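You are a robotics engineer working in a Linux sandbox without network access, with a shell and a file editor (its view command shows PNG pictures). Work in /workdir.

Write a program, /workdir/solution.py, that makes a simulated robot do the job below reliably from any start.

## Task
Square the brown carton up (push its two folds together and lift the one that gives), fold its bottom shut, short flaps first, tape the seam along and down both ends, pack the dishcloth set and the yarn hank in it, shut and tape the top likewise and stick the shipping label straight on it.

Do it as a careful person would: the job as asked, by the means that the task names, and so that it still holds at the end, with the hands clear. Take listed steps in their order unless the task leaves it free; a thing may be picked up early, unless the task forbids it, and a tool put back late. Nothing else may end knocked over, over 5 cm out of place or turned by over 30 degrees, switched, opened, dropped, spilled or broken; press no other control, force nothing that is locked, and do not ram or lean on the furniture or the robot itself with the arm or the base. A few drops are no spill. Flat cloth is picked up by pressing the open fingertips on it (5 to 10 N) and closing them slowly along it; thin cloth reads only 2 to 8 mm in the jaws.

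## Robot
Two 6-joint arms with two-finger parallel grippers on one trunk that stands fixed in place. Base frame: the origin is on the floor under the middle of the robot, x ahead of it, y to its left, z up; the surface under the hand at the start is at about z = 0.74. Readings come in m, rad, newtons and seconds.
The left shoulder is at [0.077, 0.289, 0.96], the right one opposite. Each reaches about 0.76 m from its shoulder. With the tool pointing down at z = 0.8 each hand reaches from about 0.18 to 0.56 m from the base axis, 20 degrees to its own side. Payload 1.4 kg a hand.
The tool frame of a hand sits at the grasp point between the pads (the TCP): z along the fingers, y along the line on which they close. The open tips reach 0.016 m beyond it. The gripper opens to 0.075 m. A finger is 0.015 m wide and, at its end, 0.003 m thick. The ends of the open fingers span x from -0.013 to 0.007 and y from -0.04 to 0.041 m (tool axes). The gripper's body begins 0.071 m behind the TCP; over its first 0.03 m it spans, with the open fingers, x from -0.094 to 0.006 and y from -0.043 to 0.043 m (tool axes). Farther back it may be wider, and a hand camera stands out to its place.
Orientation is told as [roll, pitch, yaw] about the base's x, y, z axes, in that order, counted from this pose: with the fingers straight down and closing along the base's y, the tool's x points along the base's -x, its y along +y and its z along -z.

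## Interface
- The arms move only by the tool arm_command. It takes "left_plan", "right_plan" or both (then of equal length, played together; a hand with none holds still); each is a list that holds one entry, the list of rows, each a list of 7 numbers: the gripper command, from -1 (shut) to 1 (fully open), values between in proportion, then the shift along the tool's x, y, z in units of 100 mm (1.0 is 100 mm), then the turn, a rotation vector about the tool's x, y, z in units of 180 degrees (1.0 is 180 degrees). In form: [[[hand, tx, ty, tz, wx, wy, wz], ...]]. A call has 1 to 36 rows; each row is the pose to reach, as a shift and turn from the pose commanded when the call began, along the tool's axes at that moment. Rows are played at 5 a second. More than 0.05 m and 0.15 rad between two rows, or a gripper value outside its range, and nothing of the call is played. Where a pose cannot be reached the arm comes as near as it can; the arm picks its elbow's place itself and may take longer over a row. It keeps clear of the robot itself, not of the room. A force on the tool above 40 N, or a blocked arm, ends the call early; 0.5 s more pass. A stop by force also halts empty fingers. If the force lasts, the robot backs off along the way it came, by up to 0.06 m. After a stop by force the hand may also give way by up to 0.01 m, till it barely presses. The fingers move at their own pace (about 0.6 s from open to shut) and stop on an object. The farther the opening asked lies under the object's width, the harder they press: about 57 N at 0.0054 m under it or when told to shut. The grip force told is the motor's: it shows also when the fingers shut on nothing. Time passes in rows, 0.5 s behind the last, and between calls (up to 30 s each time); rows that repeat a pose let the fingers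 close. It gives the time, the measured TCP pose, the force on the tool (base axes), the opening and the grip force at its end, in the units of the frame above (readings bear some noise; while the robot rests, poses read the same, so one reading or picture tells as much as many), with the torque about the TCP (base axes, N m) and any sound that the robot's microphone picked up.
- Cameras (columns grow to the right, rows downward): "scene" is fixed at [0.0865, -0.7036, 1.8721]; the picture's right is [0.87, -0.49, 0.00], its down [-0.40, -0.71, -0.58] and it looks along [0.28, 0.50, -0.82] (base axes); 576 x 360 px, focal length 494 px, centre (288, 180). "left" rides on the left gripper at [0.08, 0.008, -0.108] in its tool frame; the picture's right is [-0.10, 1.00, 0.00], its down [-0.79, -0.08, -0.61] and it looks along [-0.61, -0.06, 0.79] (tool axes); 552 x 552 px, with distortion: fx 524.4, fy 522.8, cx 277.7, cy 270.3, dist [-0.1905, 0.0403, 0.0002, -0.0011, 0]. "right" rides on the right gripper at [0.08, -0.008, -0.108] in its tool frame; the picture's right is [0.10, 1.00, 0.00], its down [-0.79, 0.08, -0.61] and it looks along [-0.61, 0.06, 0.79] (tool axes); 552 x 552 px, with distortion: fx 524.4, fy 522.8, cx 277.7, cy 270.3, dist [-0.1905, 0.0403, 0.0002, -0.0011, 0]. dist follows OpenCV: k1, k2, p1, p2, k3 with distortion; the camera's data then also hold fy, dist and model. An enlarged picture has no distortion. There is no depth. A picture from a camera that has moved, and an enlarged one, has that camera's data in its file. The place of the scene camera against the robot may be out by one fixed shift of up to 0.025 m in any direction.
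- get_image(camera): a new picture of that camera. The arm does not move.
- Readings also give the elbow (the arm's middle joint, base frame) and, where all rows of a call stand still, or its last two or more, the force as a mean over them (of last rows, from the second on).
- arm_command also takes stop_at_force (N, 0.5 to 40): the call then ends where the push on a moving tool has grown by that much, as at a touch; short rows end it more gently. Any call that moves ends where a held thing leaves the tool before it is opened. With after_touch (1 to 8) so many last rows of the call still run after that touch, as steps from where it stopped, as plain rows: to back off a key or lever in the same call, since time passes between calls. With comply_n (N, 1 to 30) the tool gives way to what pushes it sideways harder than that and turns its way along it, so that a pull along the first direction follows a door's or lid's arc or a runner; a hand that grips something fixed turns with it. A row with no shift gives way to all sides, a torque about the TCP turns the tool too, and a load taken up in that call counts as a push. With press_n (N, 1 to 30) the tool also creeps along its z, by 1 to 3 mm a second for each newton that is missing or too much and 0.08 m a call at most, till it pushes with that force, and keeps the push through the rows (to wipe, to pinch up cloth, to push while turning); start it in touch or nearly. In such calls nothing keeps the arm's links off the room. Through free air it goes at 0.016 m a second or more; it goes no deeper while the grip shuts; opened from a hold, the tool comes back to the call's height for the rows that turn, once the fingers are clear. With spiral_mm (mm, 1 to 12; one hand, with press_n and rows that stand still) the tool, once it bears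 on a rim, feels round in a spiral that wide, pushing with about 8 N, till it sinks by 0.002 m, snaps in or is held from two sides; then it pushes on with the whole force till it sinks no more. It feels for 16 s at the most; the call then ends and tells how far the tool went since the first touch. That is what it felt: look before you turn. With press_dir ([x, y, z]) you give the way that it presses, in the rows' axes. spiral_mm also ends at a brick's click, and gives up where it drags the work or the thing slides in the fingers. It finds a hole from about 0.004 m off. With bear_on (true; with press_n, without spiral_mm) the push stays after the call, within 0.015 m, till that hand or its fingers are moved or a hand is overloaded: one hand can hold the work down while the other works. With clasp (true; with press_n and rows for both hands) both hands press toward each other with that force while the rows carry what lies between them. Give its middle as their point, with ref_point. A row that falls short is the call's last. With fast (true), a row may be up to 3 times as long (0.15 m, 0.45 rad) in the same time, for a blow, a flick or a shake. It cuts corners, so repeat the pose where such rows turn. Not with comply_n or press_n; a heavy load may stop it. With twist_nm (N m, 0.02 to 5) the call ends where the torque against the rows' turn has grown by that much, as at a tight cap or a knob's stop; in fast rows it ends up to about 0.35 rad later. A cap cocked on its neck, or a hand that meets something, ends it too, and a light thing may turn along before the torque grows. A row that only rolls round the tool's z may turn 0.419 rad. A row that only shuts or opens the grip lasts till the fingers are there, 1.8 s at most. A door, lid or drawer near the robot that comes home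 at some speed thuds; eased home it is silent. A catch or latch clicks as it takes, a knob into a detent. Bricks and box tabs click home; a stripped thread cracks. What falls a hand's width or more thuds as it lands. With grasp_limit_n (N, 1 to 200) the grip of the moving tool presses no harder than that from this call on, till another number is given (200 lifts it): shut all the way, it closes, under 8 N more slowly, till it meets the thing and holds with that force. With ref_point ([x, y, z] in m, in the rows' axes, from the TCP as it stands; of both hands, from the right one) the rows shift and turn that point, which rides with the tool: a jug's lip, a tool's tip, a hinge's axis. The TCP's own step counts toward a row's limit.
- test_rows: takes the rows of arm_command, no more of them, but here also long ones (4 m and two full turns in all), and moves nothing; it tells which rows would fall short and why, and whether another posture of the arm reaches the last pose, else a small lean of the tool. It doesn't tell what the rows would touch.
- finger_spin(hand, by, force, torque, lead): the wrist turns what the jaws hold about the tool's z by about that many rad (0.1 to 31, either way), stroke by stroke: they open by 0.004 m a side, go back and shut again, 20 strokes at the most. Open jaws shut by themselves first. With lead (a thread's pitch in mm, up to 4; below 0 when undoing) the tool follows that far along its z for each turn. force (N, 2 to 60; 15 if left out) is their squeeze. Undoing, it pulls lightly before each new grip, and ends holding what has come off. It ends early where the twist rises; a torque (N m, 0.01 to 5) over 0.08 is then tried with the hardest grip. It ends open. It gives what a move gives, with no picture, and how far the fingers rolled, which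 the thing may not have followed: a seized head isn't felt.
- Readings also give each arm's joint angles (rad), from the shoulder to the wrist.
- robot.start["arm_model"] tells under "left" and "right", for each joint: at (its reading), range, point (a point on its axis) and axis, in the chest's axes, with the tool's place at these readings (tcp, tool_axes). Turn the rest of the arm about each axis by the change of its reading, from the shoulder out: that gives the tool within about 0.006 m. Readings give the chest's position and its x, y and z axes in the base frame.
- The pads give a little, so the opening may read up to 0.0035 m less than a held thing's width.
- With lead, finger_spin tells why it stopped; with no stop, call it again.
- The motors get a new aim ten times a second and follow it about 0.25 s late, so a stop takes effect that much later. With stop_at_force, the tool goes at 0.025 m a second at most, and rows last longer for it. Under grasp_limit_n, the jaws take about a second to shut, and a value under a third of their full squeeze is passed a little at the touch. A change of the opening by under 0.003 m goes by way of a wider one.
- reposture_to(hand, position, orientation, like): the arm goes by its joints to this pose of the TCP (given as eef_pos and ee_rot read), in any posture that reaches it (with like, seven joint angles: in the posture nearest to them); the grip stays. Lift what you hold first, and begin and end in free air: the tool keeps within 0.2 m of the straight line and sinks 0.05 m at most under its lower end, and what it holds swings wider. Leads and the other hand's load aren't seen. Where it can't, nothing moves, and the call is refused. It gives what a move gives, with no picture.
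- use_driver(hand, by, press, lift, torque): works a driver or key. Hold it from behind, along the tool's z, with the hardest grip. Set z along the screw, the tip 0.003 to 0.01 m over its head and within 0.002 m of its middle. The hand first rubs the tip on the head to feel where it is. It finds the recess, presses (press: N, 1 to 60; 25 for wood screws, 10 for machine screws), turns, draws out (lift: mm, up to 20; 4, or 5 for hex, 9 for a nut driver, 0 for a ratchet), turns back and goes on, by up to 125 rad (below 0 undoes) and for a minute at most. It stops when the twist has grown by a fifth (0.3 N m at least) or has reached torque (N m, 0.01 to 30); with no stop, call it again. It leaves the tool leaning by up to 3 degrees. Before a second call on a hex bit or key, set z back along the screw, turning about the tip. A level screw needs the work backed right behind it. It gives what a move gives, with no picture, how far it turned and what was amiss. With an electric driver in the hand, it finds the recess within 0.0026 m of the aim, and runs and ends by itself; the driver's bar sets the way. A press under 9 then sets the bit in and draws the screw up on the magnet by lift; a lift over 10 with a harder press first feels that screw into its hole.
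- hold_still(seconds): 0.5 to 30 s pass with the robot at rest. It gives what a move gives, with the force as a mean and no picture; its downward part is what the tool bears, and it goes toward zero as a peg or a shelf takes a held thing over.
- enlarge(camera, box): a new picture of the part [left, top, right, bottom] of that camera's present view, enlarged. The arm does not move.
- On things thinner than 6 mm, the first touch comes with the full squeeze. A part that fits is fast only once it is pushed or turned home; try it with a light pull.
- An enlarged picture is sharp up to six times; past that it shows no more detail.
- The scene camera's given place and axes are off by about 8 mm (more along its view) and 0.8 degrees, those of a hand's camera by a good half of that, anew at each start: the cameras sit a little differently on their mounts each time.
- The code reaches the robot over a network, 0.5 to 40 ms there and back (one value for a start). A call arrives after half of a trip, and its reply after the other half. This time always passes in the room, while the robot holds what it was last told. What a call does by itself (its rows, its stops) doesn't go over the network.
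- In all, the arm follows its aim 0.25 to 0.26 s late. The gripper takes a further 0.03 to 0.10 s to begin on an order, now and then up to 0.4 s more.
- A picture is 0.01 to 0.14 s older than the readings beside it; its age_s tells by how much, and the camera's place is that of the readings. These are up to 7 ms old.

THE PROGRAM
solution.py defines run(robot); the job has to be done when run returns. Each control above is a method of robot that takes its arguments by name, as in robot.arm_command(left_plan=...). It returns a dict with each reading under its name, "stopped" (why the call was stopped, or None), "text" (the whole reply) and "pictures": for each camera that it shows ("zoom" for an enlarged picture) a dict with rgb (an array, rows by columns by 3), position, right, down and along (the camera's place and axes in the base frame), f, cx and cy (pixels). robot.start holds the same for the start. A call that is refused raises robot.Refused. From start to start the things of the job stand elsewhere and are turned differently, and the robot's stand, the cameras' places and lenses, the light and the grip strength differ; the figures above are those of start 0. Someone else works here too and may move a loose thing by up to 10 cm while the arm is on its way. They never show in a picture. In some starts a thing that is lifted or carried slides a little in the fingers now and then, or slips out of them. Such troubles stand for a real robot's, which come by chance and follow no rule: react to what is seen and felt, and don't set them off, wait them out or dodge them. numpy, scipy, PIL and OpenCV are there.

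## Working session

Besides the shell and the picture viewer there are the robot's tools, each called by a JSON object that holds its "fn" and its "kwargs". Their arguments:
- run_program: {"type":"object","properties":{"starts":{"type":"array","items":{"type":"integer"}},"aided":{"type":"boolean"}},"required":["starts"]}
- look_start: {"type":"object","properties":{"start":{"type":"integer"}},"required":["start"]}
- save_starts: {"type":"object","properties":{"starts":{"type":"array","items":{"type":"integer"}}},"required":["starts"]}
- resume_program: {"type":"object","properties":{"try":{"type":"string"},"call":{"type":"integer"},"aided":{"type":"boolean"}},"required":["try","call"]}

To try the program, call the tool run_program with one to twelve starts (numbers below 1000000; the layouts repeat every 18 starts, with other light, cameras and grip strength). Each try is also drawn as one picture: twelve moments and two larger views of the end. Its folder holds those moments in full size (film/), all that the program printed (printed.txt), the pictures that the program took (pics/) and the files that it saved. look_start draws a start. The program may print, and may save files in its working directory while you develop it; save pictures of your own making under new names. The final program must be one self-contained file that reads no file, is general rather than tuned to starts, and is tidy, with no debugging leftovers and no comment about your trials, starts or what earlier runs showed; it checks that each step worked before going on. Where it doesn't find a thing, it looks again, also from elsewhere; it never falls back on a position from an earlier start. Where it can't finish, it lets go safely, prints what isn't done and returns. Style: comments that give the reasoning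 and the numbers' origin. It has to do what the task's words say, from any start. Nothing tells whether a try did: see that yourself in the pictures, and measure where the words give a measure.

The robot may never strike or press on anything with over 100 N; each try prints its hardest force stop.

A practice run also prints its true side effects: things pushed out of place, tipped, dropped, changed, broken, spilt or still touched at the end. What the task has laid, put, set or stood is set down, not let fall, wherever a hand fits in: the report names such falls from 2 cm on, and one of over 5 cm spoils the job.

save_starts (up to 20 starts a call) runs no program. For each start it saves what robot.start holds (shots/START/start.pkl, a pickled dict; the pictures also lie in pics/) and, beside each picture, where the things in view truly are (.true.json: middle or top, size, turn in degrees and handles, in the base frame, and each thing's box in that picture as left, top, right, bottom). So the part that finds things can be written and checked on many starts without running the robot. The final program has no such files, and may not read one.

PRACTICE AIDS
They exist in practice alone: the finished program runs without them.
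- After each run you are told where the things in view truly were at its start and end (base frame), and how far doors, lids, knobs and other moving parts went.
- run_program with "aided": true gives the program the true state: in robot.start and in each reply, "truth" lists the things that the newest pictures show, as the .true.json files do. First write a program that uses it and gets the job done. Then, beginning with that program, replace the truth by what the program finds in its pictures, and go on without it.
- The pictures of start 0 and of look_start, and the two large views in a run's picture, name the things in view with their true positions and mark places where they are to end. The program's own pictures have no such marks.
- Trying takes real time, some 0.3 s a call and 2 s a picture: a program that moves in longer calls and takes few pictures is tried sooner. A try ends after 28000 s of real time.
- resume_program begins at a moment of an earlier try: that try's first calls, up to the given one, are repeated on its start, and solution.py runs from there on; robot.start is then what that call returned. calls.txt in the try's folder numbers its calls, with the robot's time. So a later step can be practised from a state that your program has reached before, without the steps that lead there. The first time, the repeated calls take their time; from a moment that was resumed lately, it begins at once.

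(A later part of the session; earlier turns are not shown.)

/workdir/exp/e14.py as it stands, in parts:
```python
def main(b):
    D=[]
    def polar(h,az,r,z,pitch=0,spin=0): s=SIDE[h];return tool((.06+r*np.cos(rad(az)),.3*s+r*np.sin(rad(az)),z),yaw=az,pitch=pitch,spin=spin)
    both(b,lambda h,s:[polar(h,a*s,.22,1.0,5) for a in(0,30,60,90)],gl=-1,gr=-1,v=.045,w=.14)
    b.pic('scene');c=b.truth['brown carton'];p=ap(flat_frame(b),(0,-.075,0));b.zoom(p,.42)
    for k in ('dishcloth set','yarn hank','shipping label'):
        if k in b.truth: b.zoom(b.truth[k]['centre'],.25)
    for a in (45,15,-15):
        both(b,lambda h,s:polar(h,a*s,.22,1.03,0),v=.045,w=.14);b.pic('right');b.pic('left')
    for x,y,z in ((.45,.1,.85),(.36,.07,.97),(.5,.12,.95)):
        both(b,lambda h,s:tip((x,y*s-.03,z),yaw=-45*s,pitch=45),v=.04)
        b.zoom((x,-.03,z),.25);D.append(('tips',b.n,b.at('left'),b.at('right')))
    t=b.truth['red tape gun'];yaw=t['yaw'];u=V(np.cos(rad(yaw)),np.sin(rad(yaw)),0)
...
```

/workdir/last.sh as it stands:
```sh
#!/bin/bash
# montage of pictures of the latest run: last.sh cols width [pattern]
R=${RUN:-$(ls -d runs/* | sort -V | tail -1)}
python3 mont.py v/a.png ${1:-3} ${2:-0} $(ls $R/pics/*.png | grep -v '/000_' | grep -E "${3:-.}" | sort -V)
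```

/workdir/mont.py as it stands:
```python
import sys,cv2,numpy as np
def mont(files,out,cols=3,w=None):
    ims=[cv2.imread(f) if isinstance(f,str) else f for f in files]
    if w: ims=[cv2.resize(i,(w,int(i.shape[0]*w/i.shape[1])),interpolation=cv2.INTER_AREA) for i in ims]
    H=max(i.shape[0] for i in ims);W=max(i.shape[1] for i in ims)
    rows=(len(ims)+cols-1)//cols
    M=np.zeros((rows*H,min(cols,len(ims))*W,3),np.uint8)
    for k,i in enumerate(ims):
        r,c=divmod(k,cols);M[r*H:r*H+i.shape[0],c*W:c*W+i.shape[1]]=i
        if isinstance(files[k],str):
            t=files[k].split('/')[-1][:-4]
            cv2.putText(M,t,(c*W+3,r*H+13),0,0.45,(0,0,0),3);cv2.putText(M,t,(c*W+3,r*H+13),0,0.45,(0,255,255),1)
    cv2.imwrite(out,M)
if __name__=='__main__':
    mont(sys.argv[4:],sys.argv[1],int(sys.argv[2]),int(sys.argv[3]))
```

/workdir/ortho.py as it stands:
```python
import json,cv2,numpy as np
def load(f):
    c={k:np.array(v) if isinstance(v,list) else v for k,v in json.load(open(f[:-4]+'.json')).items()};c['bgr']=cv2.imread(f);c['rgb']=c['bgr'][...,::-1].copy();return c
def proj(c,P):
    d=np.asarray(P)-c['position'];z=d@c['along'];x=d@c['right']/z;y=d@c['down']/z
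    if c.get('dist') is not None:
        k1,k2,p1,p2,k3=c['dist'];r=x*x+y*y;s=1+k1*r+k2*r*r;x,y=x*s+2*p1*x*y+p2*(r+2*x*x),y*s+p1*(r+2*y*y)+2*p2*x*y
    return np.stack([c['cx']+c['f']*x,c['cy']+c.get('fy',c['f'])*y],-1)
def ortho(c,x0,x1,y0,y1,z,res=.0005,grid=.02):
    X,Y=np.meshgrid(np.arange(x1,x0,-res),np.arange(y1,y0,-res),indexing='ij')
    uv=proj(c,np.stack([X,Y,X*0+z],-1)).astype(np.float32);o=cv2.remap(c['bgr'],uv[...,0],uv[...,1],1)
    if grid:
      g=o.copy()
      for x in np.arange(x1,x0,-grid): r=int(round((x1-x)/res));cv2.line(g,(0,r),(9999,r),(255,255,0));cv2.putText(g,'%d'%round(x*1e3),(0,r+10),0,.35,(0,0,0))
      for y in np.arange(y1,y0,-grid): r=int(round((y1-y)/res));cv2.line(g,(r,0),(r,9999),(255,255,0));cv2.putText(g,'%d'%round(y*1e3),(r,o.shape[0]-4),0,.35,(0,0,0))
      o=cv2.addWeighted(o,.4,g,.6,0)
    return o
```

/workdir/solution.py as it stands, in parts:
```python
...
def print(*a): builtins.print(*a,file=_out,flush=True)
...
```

```bash
cd /workdir && RUN=runs/037_start2 ./last.sh 4 400 '0(0[0-9]|1[0-9]|2[0-2])_' ; cat exp/e7.py | head -60; cat exp/e6.py | head -60
```

```text
def main(b):
    C=flat_frame(b);Rc=C[:3,:3];g=0.045
    b.go(gr=grip(g),gl=-1)
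    L=lambda y,z,r=50:C@tip((0,y,z),roll=-r)
    R=lambda y,z,r=22:reach('right',C@tip((0,y,z),roll=r)@pose((0,g/2,0)))
    def arc(a,dz=-.005,r=22): a=rad(a);return R(-.11-.15*np.cos(a),.15*np.sin(a)+dz,r)
    b.go(L(0.13,0.12,0),R(-.28,.12,0))
    b.go(L(0.13,0.03),R(-0.28,0.03))
    b.go(L(0.13,0.002),R(-0.28,0.002),v=0.008,fl=(0,0,-2),fr=(0,0,-2))
    hl,hr=[(b.at(h)-b.aim[h])[2,3]+.002 for h in SIDE];print(hl,hr)
    b.go(L(0.111,hl),R(-0.26,hr),v=0.003)
    for f,a in ((6,2),(14,8),(22,8),(22,14),(18,20),(13,28),(9,38),(6,50),(4,70),(3,90)):
        u=unit(V(0,.22+.15*np.cos(rad(a)),-.15*np.sin(rad(a))))
        b.go(right=arc(a),v=.004 if a<15 else .008,fr=Rc@(f*u),fl=Rc@(0,-f*u[1],-1),hold=int(a<15));b.rep('right',(f,a,wall(b)))
        if a==20 and wall(b)[0]<5: b.pic('left');b.pic('right');return
    b.save('sq')
    for a in (100,110):
        b.go(right=arc(a,-.008),v=.01,fr=Rc@(0,2,-4));b.rep('right',(a,wall(b)))
    b.go(left=L(.19,.03,50));b.go(left=L(.25,.15,30));b.angles()
    for a in (120,130,140,148):
        b.go(right=arc(a,-.008),v=.01,fr=Rc@(0,0,-4));b.rep('right',(a,wall(b)));b.angles()
    b.go(right=[arc(a,0) for a in np.linspace(148,60,9)],v=.012);b.angles()
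    b.zoom(C[:3,3]+V(0,0,.07),0.4);b.angles()
    b.save('ov')
def gun(b,tag=''):
    t=b.truth['red tape gun'];T=b.at('right')
    print('  gun',tag,t['centre'],t['yaw'],t['tilt'],t['foot_top_z'],'in tool c',ap(inv(T),t['centre']),'h',ap(inv(T),t['handles'][0]),[k for k in b.truth if 'tape' in k])
def main(b):
    N=lambda x,y,z,a=0:tool((x,y,TZ+z),pitch=90,spin=a)@inv(b.mem['roller'])
    b.zoom((.47,0.02,.78),.3)
    for a,f in ((35,10),(50,18),(-30,18)):
        b.go(right=N(.47,-.07,.07,a),fr=(0,0,5));b.rep('right',a);gun(b)
        b.go(right=N(.47,-.07,.025,a),v=.008,fr=(0,0,4-f),hold=8);b.rep('right');gun(b)
        for y in (-.04,0.02):
            b.go(right=N(.47,y,.025,a),v=.006,fr=(0,2,4-f));b.rep('right');gun(b)
        b.zoom((.47,0.02,.78),.3)
        if a<0:
            b.go(right=N(.47,-.07,.025,a),v=.006,fr=(0,-2,4-f));b.rep('right');gun(b);b.zoom((.47,0.02,.78),.3)
        b.go(right=sh(b.aim['right'],V(0,0,.04)),fr=(0,0,5))
```

View /workdir/v/a.png

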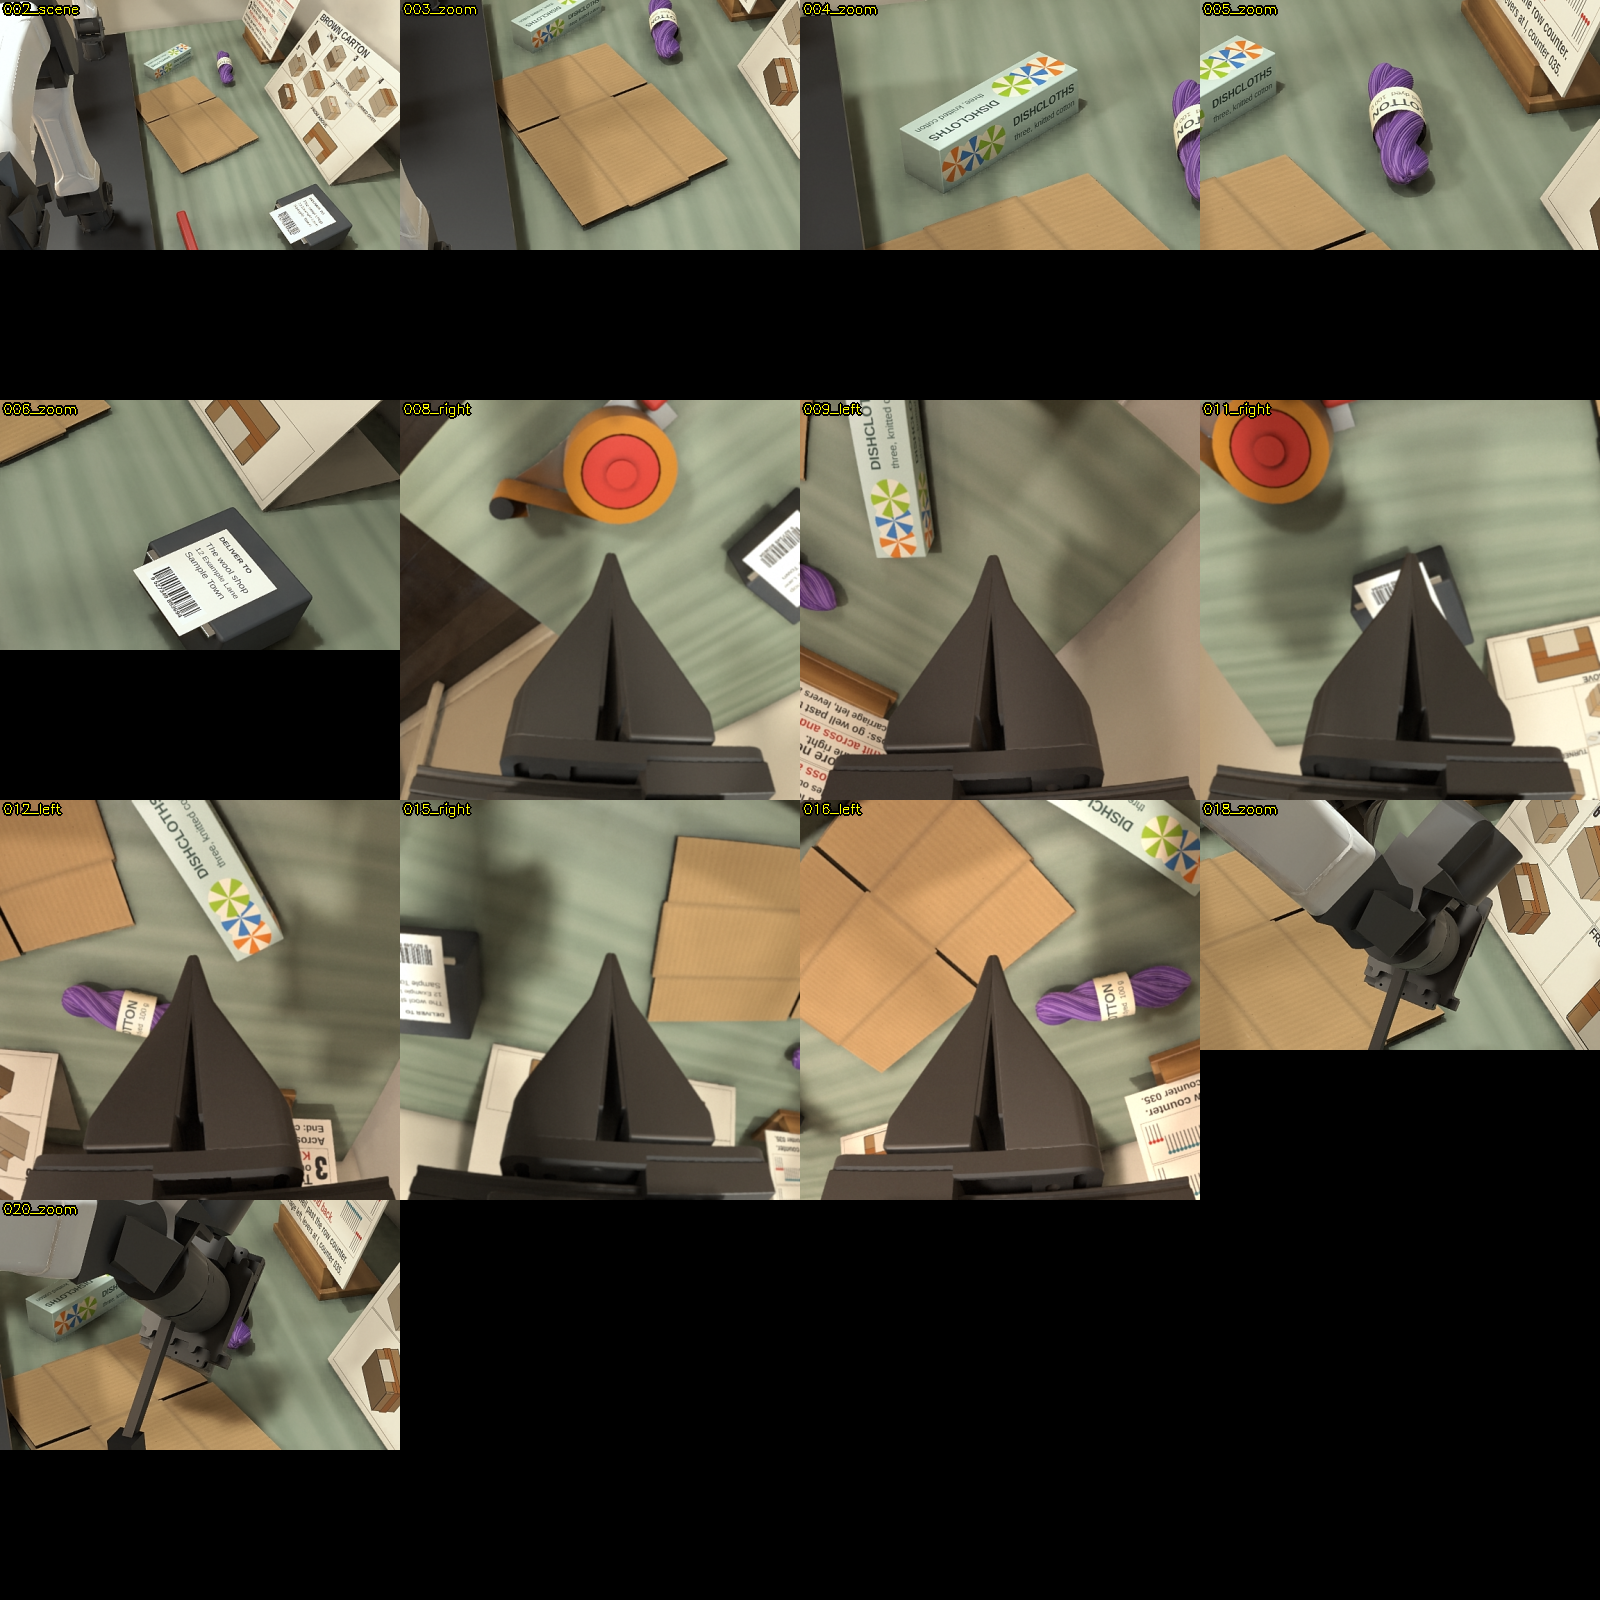

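```bash
cd /workdir && python3 mont.py v/a.png 4 330 runs/037_start2/pics/0{25,28,30,32,35,37,39,42}_right.png runs/037_start14/pics/0{25,28,30}_right.png 2>&1 | tail -1; ls runs/037_start14/pics | grep png | tr '\n' ' '; python3 - <<'E'
import pickle
L=pickle.load(open('/workdir/runs/037_start14/log.pkl','rb'))
for n,r,c in L:
    if 24<=n<=28 and 'right_eef_pos' in r: print(n,r['right_eef_pos'],c['right'][:3,3].round(3),r['text'][-500:].replace('\n',' | ') if n in(26,27) else '')
E
```

```text
AttributeError: 'NoneType' object has no attribute 'shape'
000_left.png 000_right.png 000_scene.png 002_scene.png 003_zoom.png 004_zoom.png 005_zoom.png 006_zoom.png 008_right.png 009_left.png 011_right.png 012_left.png 015_right.png 016_left.png 018_zoom.png 020_zoom.png 022_zoom.png 025_right.png 027_right.png 029_right.png 032_right.png 034_right.png 036_right.png 039_right.png 041_right.png 044_right.png 046_right.png 24 [0.2307, -0.309, 0.837] [ 0.229 -0.309  0.9  ] 
26 [0.2303, -0.3096, 0.8362] [ 0.228 -0.309  0.759] ] | right_eef_pos: [0.2303, -0.3096, 0.8362] | right_ee_rot: [0.012, 0.23, 1.834] | right_force: [-0.6, 0.1, 0.3] | right_mean force: [-0.39, 0.22, 0.63] | right_moment: [0.03, 0.01, 0.01] | right_gripper_width: 0.0 | right_grip_force: 43.8 | right_joint angles: [0.429, -0.178, 0.0, 2.667, 0.703, 1.796, -1.398] | right_elbow: [0.0359, -0.3111, 1.2199] | right joints allow a turn about the tool's z of: [1.571, -0.524] | chest position: [0.0, 0.0001, 0.96] | chest axes: [[1.0, 0.0, 0.0], [0.0, 1.0, 0.0], [0.0, 0.0, 1.0]]
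28 [0.2407, -0.3112, 1.0269] [ 0.228 -0.309  0.759] 
```

View /workdir/v/a.png

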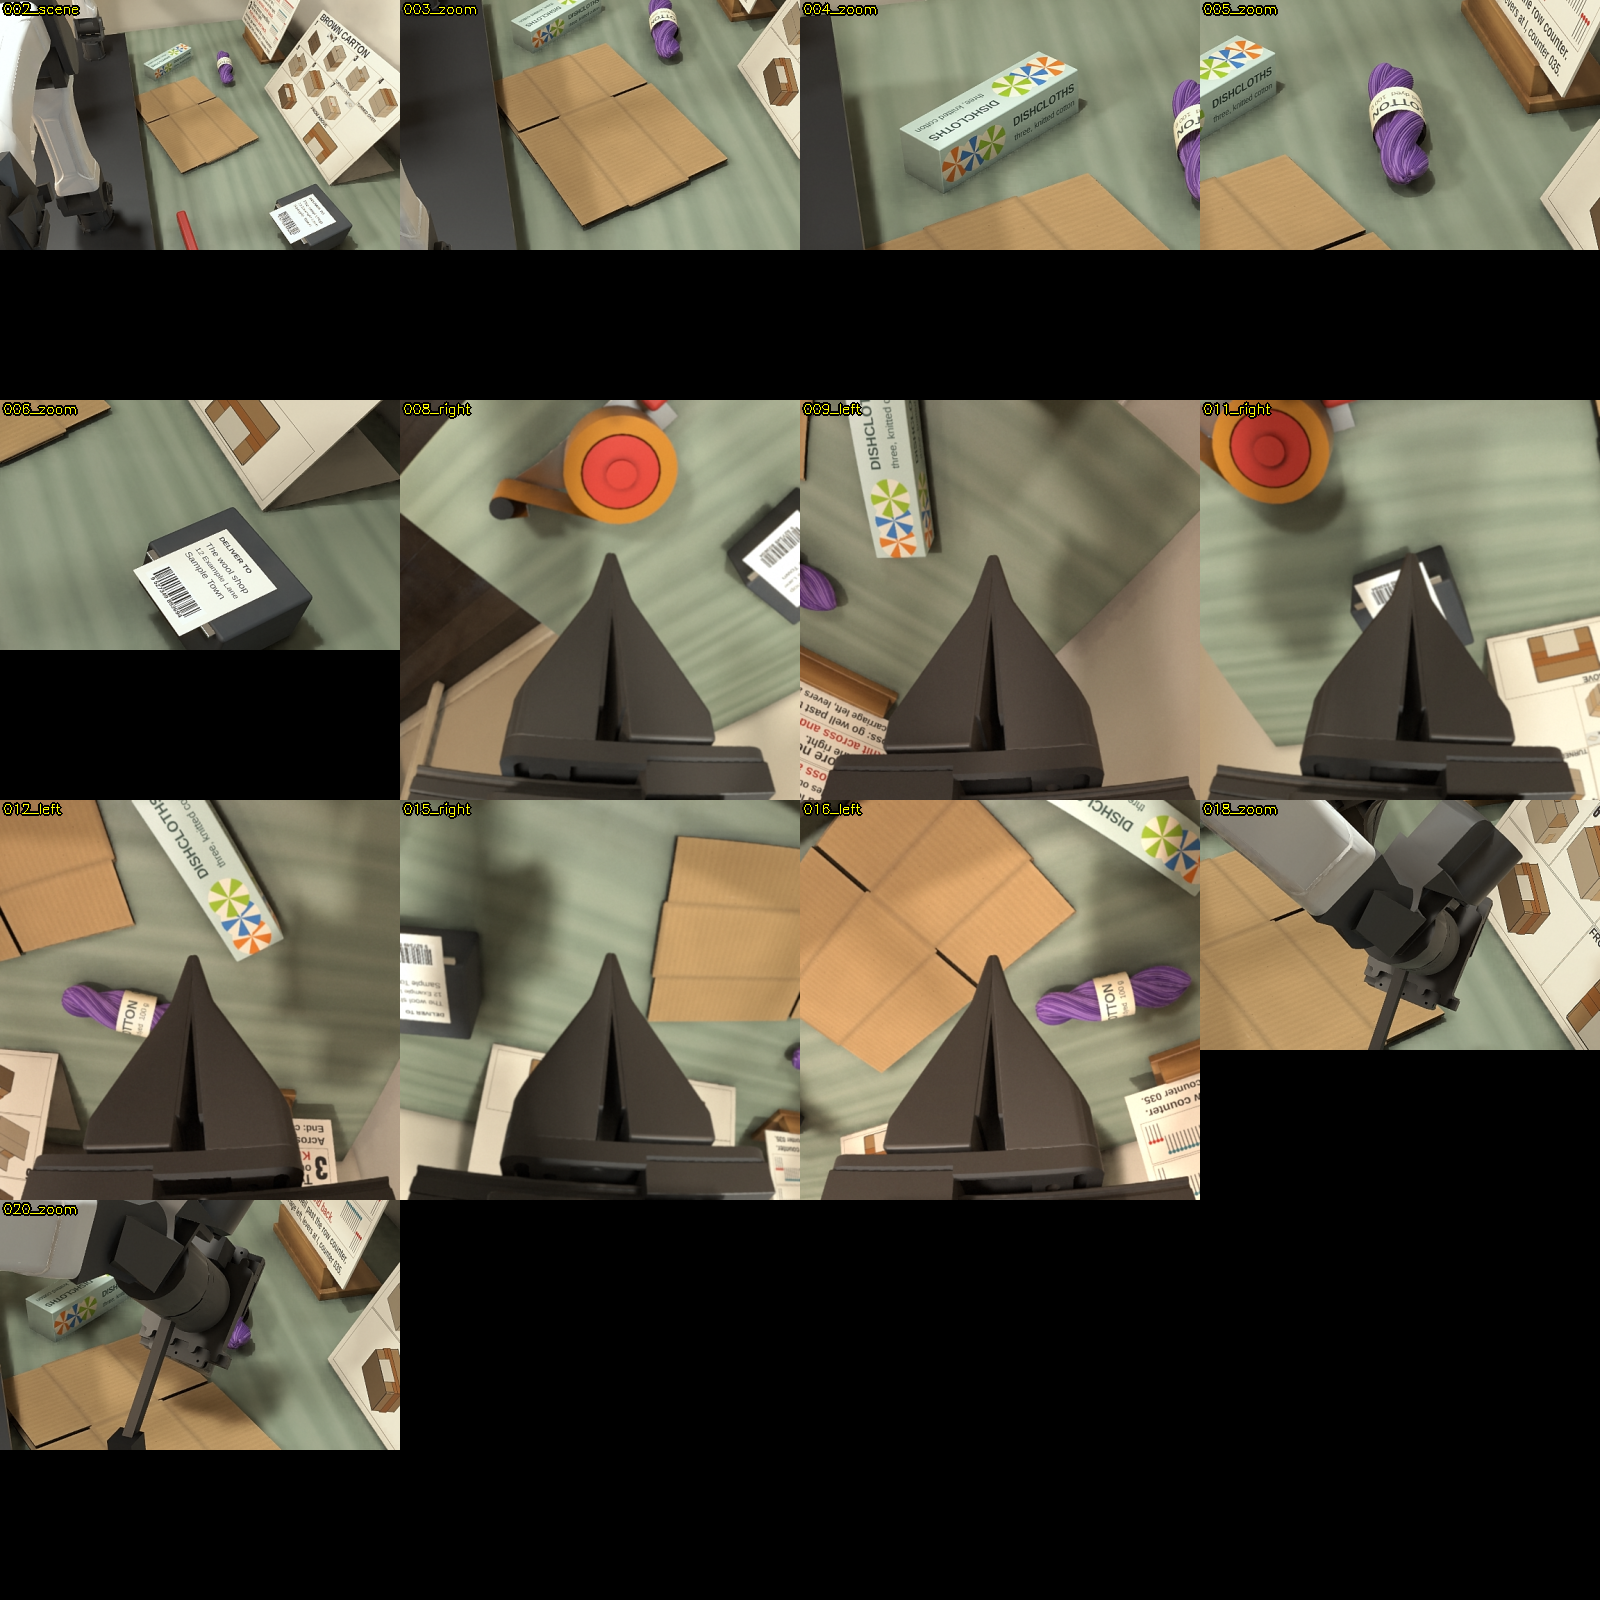

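```bash
cd /workdir && python3 mont.py v/a.png 4 300 runs/037_start2/pics/0{25,28,30,37}_right.png runs/037_start14/pics/0{25,27}_right.png runs/037_start13/pics/02{5,6,7,8}_right.png 2>&1 | tail -1; python3 mont.py v/a.png 3 360 runs/037_start2/pics/0{25,28,30,37}_right.png runs/037_start14/pics/0{25,27}_right.png; python3 - <<'E'
import pickle
L=pickle.load(open('/workdir/runs/037_start14/log.pkl','rb'))
for n,r,c in L:
    if n==24: print(r['text'][:900]); print(r.keys())
E
```

```text
AttributeError: 'NoneType' object has no attribute 'shape'
t: 18.5
left_eef_pos: [0.2952, 0.3864, 1.0]
left_ee_rot: [0.005, 0.004, 0.351]
left_force: [-1.3, -0.7, -1.6]
left_moment: [-0.03, -0.03, 0.0]
left_gripper_width: 0.0
left_grip_force: 46.0
left_joint angles: [-0.349, 0.089, 0.0, 1.655, 1.401, 1.576, 0.002]
left_elbow: [0.1008, 0.315, 1.223]
right_eef_pos: [0.2307, -0.309, 0.837]
right_ee_rot: [0.009, 0.23, 1.828]
right_force: [-1.1, 0.7, 0.8]
right_moment: [0.02, 0.01, 0.01]
right_gripper_width: 0.067
right_grip_force: 0.1
right_joint angles: [0.431, -0.178, 0.0, 2.662, 0.707, 1.796, -1.391]
right_elbow: [0.0359, -0.3111, 1.2199]
right hand out of reach, approached as far as the arm can: row 5 (row 5: the arm would meet the robot's body; short by 0.007 m and 0.0 rad)
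right joints allow a turn about the tool's z of: [1.571, 0.0]
chest position: [0.0, 0.0001, 0.96]
chest axes: [[1.0, 0.0, 0.0], [0.0, 1.0, 0.0], [0.0, 0.0, 1.0]]
dict_keys(['stopped', 'text', 't', 'left_eef_pos', 'left_ee_rot', 'left_force', 'left_moment', 'left_gripper_width', 'left_grip_force', 'left_joint angles', 'left_elbow', 'right_eef_pos', 'right_ee_rot', 'right_force', 'right_moment', 'right_gripper_width', 'right_grip_force', 'right_joint angles', 'right_elbow', 'right hand out of reach, approached as far as the arm can', "right joints allow a turn about the tool's z of", 'chest position', 'chest axes', 'truth'])
```

View /workdir/v/a.png

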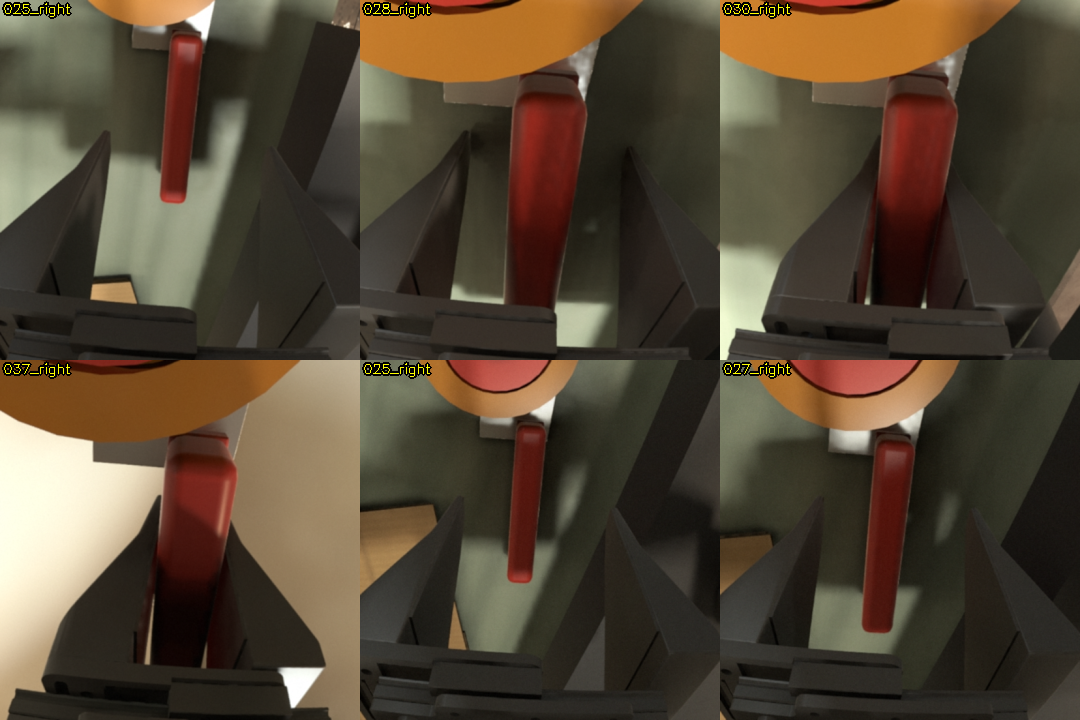

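```bash
cd /workdir
cat shots/0/pics/000_scene.true.json | head -c 1500; echo; for s in 0 2 10 13; do echo s$s; grep -v WARN runs/037_start$s/out.txt | cut -c1-110; done
cat > /tmp/lay.py <<'E'
import sys;sys.path.insert(0,'/workdir')
from ortho import *;from mont import mont
ims=[]
for n in range(18):
    c=load(f'shots/{n}/pics/000_scene.png');res=.0036
    o=ortho(c,.95,.05,.7,-.75,.74,res,0)
    P=lambda p:(int((.7-p[1])/res),int((.95-p[0])/res))
    T={}
    for k in('scene','left','right'):
        d=json.load(open(f'shots/{n}/pics/000_{k}.true.json'));d=d if isinstance(d,list) else d.get('things',d)
        for t in d:T[t['name']]=t
    for k,t in T.items():
        if 'carton ' in k or 'size' not in t or 'centre' not in t: continue
        a=np.radians(t.get('yaw',0));u=np.array([np.cos(a),np.sin(a)]);w=np.array([-u[1],u[0]]);s=t['size'];p=np.array(t['centre'][:2])
        if k=='brown carton': p=p+u*.075;s=[.37,.25]
        cv2.polylines(o,[np.array([P(p+u*s[0]/2*i+w*s[1]/2*j) for i,j in((1,1),(1,-1),(-1,-1),(-1,1))])],True,(0,255,255),1)
    cv2.drawMarker(o,P((.42,0)),(0,0,255),0,10)
    cv2.putText(o,f'{n} {c["position"].round(2)}',(2,245),0,.45,(255,255,0),1);ims.append(o)
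mont(ims,'v/a.png',4)
E
python3 /tmp/lay.py
```

```text
{"time_s": 0.0, "things": [{"name": "brown carton", "centre": [0.488, -0.075, 0.742], "size": [0.22, 0.101, 0.004], "yaw": -70.0, "tilt": 0, "foot_top_z": [0.74, 0.743]}, {"name": "dishcloth set", "centre": [0.402, 0.171, 0.765], "size": [0.19, 0.055, 0.05], "yaw": -100.0, "tilt": 0, "foot_top_z": [0.74, 0.79], "box": [208, 102, 244, 164]}, {"name": "brown carton inside", "top": [0.446, -0.09, 0.818], "size": [0.208, 0.138], "yaw": -70.0}, {"name": "yarn hank", "centre": [0.6, 0.201, 0.766], "size": [0.188, 0.052, 0.052], "yaw": -78.0, "tilt": 0, "foot_top_z": [0.74, 0.792], "box": [258, 84, 277, 97]}, {"name": "shipping label", "centre": [0.603, -0.386, 0.815], "size": [0.076, 0.114, 0.0], "yaw": -78.0, "tilt": 0, "foot_top_z": [0.814, 0.816], "box": [371, 221, 427, 270]}, {"name": "brown carton front bottom flap", "centre": [0.404, -0.104, 0.742], "handles": [[0.364, -0.081, 0.742]], "moves": "turns", "axis": [-0.34, 0.94, 0.0], "pivot": [0.44, -0.092, 0.742], "now": 0.0, "shut_open": [90.0, 0.0], "box": [232, 192, 292, 240]}, {"name": "brown carton back bottom flap", "centre": [0.454, -0.246, 0.751], "handles": [[0.438, -0.289, 0.751]], "moves": "turns", "axis": [0.34, -0.94, 0.0], "pivot": [0.49, -0.233, 0.751], "now": 0.0, "shut_open": [90.0, 0.0], "box": [273, 205, 357, 274]}, {"name": "brown carton left bottom flap", "centre": [0.396, -0.07, 0.748], "handles": [[0.376, -0.103, 0.749]], "moves": "turns", "axis": [0.34, -0.94, 0.03], "pivot": [0.432, -0.057, 0.748], "now
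s0
STOP 1 stopped in row 15 (left hand): the arm was blocked; the commanded pose is now the measured one
open grip mm [-1.1 -8.5 -6.7] ang -16.6 -0.0 roller z -6.8 tilt 0 0.0679
shut grip mm [-0.8 -9.3 -7.4] ang -12.4 0.2 roller z -6.8 tilt 0 0.0217
lift grip mm [-1.  -8.1 -5.3] ang -11.8 0.8 roller z -2.4 tilt 1 0.0217
mid grip mm [ 8.  -2.  -6.8] ang -11.6 -1.5 roller z -11.9 tilt 49 0.0217
(-0.12, 0.2, 0) grip mm [ 10.9  -7.7 -11.9] ang -10.0 -3.8 roller z -25.1 tilt 86 0.0217
(0, 0.19, 25) grip mm [ 16.   -3.4 -11.7] ang -11.4 -3.6 roller z -24.3 tilt 84 0.0217
(0.12, 0.13, 50) grip mm [16.9 -0.5 -8.9] ang -13.9 -2.1 roller z -16.0 tilt 86 0.0217
(-0.1, 0.12, 0) grip mm [ 11.3  -8.1 -13.2] ang -10.6 -2.9 roller z -23.0 tilt 87 0.0217
back grip mm [-1.3 -8.5 -5.6] ang -11.3 0.4 roller z -4.1 tilt 2 0.0217
s2
open grip mm [ -1.6 -10.2  -8.2] ang -10.9 0.1 roller z -7.8 tilt 0 0.0671
shut grip mm [-1.9 -6.7 -8. ] ang -11.0 0.2 roller z -7.5 tilt 0 0.0218
lift grip mm [-2.2 -5.5 -6.9] ang -10.4 0.9 roller z -3.8 tilt 1 0.0218
mid grip mm [  2.1  -3.4 -10.7] ang -10.1 -1.4 roller z -15.7 tilt 49 0.0218
(-0.12, 0.2, 0) grip mm [  1.9  -5.4 -18.7] ang -10.1 -2.5 roller z -27.3 tilt 86 0.0218
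(0, 0.19, 25) grip mm [  4.7  -2.5 -15. ] ang -10.6 -2.9 roller z -25.0 tilt 85 0.0218
(0.12, 0.13, 50) grip mm [  8.1   0.3 -10.2] ang -11.2 2.2 roller z -2.7 tilt 87 0.0218
(-0.1, 0.12, 0) grip mm [  5.2  -6.  -19.1] ang -9.4 0.5 roller z -17.3 tilt 90 0.0218
back grip mm [ 0.5 -5.6 -6.7] ang -10.5 4.6 roller z 9.2 tilt 5 0.0218
s10
STOP 1 stopped in row 14 (left hand): the arm was blocked; the commanded pose is now the measured one
open grip mm [ 1.9 -7.5 -7.3] ang -10.2 -0.2 roller z -8.1 tilt 0 0.0673
shut grip mm [ 1.6 -6.8 -8.2] ang -10.6 -0.3 roller z -9.4 tilt 0 0.022
lift grip mm [ 2.  -5.1 -7.1] ang -10.0 0.3 roller z -6.1 tilt 1 0.022
mid grip mm [ 1.9 -4.5 -8.1] ang -10.5 0.0 roller z -8.0 tilt 53 0.022
(-0.12, 0.2, 0) grip mm [ 4.2 -3.8 -4.3] ang -10.0 0.2 roller z -3.5 tilt 90 0.022
(0, 0.19, 25) grip mm [ 3.5 -3.9 -7.3] ang -10.5 -0.3 roller z -8.3 tilt 90 0.022
(0.12, 0.13, 50) grip mm [ 3.1 -3.5 -7.9] ang -11.0 0.2 roller z -7.2 tilt 90 0.022
(-0.1, 0.12, 0) grip mm [ 4.2 -4.7 -5. ] ang -10.3 0.5 roller z -3.2 tilt 91 0.022
back grip mm [ 2.6 -5.5 -7. ] ang -10.2 2.7 roller z 2.4 tilt 4 0.022
s13
open grip mm [ 0.5 -6.2 -6.4] ang -9.7 0.3 roller z -5.3 tilt 0 0.0673
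shut grip mm [-0.7 -9.9 -9. ] ang -12.7 0.6 roller z -6.9 tilt 0 0.0218
lift grip mm [-1.1 -6.  -6. ] ang -12.9 1.1 roller z -2.2 tilt 18 0.0218
mid grip mm [ 2.2 -5.6 -6.5] ang -13.1 1.9 roller z -0.0 tilt 53 0.0218
(-0.12, 0.2, 0) grip mm [ 7.8 -5.2 -0.6] ang -12.0 2.1 roller z 6.6 tilt 91 0.0218
(0, 0.19, 25) grip mm [ 7.6 -3.2 -4.2] ang -12.9 1.1 roller z -0.3 tilt 90 0.0218
(0.12, 0.13, 50) grip mm [ 6.1 -2.4 -7.7] ang -14.5 1.9 roller z -1.2 tilt 90 0.0218
(-0.1, 0.12, 0) grip mm [ 7.8 -5.4 -0.9] ang -12.4 1.7 roller z 5.1 tilt 91 0.0218
back grip mm [-4.2 -4.9 -7. ] ang -13.5 1.9 roller z -0.5 tilt 18 0.0218Traceback (most recent call last):
  File "/tmp/lay.py", line 6, in <module>
    o=ortho(c,.95,.05,.7,-.75,.74,res,0)
  File "/workdir/ortho.py", line 11, in ortho
    uv=proj(c,np.stack([X,Y,X*0+z],-1)).astype(np.float32);o=cv2.remap(c['bgr'],uv[...,0],uv[...,1],1)
                                                             ~~~~~~~~~^^^^^^^^^^^^^^^^^^^^^^^^^^^^^^^^
cv2.error: OpenCV(4.12.0) /io/opencv/modules/imgproc/src/imgwarp.cpp:1703: error: (-215:Assertion failed) !_map1.empty() in function 'remap'
```

View /workdir/v/a.png

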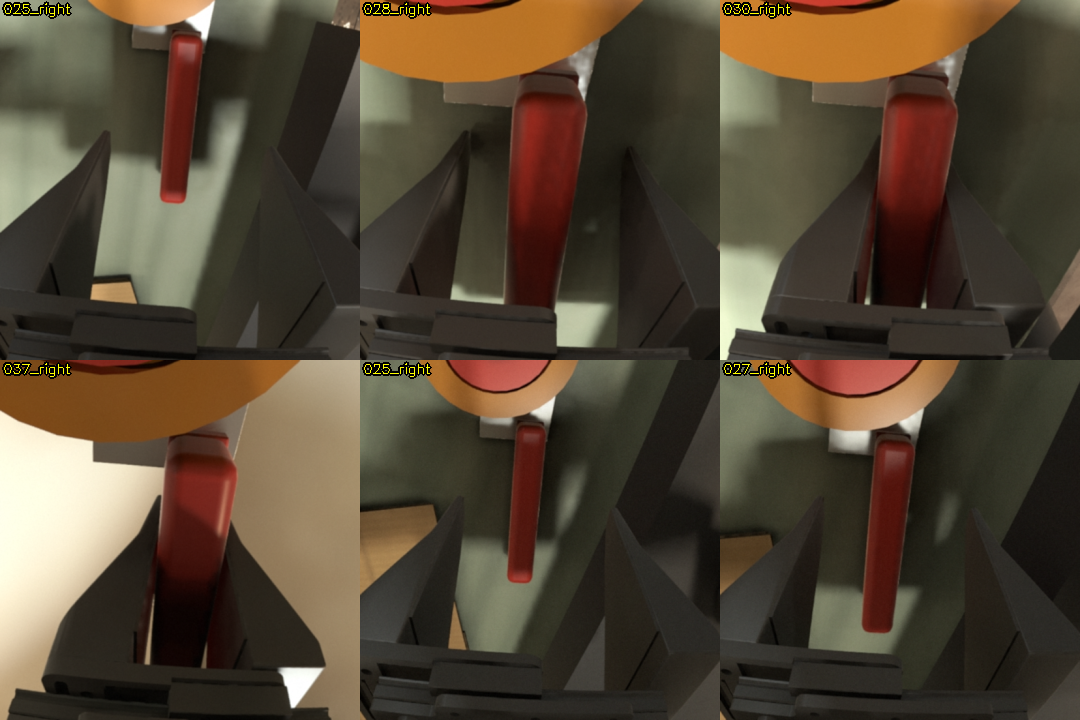

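```bash
cd /workdir && sed -i 's/ortho(c,.95,.05,.7,-.75/ortho(c,.05,.95,-.75,.7/' /tmp/lay.py && python3 /tmp/lay.py; python3 - <<'E'
import json
for n in range(18):
    T={}
    for k in('scene','left','right'):
        for t in json.load(open(f'/workdir/shots/{n}/pics/000_{k}.true.json'))['things']:T[t['name']]=t
    print(n,*[f"{k[:6]}({t['centre'][0]:.2f},{t['centre'][1]:.2f},{t.get('yaw',0):.0f})" for k,t in sorted(T.items()) if 'carton ' not in k])
E
```

```text
0 brown (0.49,-0.07,-70) dishcl(0.40,0.17,-100) label (0.63,-0.38,-78) red ta(0.42,-0.51,-74) shippi(0.60,-0.39,-78) yarn h(0.60,0.20,-78)
1 brown (0.45,-0.06,-63) dishcl(0.44,0.22,95) label (0.59,-0.46,-57) red ta(0.39,-0.50,-82) shippi(0.57,-0.48,-57) yarn h(0.66,0.21,168)
2 brown (0.29,0.14,-72) dishcl(0.30,0.36,-144) shippi(0.47,-0.37,-78) yarn h(0.49,0.28,-100)
3 brown (0.24,-0.02,-86) dishcl(0.23,0.25,-49) label (0.46,-0.45,-80) red ta(0.28,-0.45,-79) shippi(0.43,-0.45,-80) yarn h(0.46,0.22,-104)
4 brown (0.46,0.17,-90) dishcl(0.41,0.48,-130) red ta(0.40,-0.28,-80) shippi(0.59,-0.26,-90) yarn h(0.56,0.49,-111)
5 brown (0.41,0.17,-90) dishcl(0.33,0.51,-108) shippi(0.54,-0.26,-90) yarn h(0.62,0.21,124)
6 brown (0.41,0.02,-84) dishcl(0.34,0.26,-115) label (0.47,-0.37,-82) red ta(0.29,-0.41,-79) shippi(0.44,-0.37,-82) yarn h(0.47,0.36,-97)
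7 brown (0.45,0.05,-98) dishcl(0.34,0.31,99) shippi(0.55,-0.34,-73) yarn h(0.55,0.30,-123)
8 brown (0.40,0.01,-95) dishcl(0.37,0.30,106) shippi(0.52,-0.42,-108) yarn h(0.55,0.32,142)
9 brown (0.40,0.10,17) dishcl(0.37,0.48,158) red ta(0.43,-0.32,-90) shippi(0.60,-0.26,-115) yarn h(0.60,0.47,-172)
10 brown (0.41,-0.04,-90) dishcl(0.35,0.23,-68) red ta(0.35,-0.48,-80) shippi(0.54,-0.46,-90) yarn h(0.51,0.33,-78)
11 brown (0.39,0.11,-83) dishcl(0.47,0.36,38) label (0.58,-0.26,-98) red ta(0.40,-0.38,-101) shippi(0.56,-0.26,-98) yarn h(0.62,0.16,-98)
12 brown (0.49,0.10,-81) dishcl(0.36,0.40,120) label (0.57,-0.30,-71) red ta(0.37,-0.31,-87) shippi(0.54,-0.31,-71) yarn h(0.56,0.36,33)
13 brown (0.51,0.14,-80) dishcl(0.47,0.45,-109) shippi(0.70,-0.28,-94) yarn h(0.69,0.37,-112)
14 brown (0.31,0.04,-66) dishcl(0.26,0.36,-56) label (0.47,-0.32,-110) shippi(0.45,-0.32,-110) yarn h(0.50,0.26,77)
15 brown (0.45,0.13,-72) dishcl(0.47,0.40,110) shippi(0.71,-0.26,-108) yarn h(0.63,0.41,-98)
16 brown (0.32,0.07,-84) dishcl(0.28,0.30,119) shippi(0.52,-0.32,-94) yarn h(0.51,0.19,114)
17 brown (0.48,0.12,-83) dishcl(0.35,0.44,96) label (0.55,-0.22,-121) red ta(0.35,-0.33,-77) shippi(0.53,-0.21,-121) yarn h(0.54,0.36,-34)
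```

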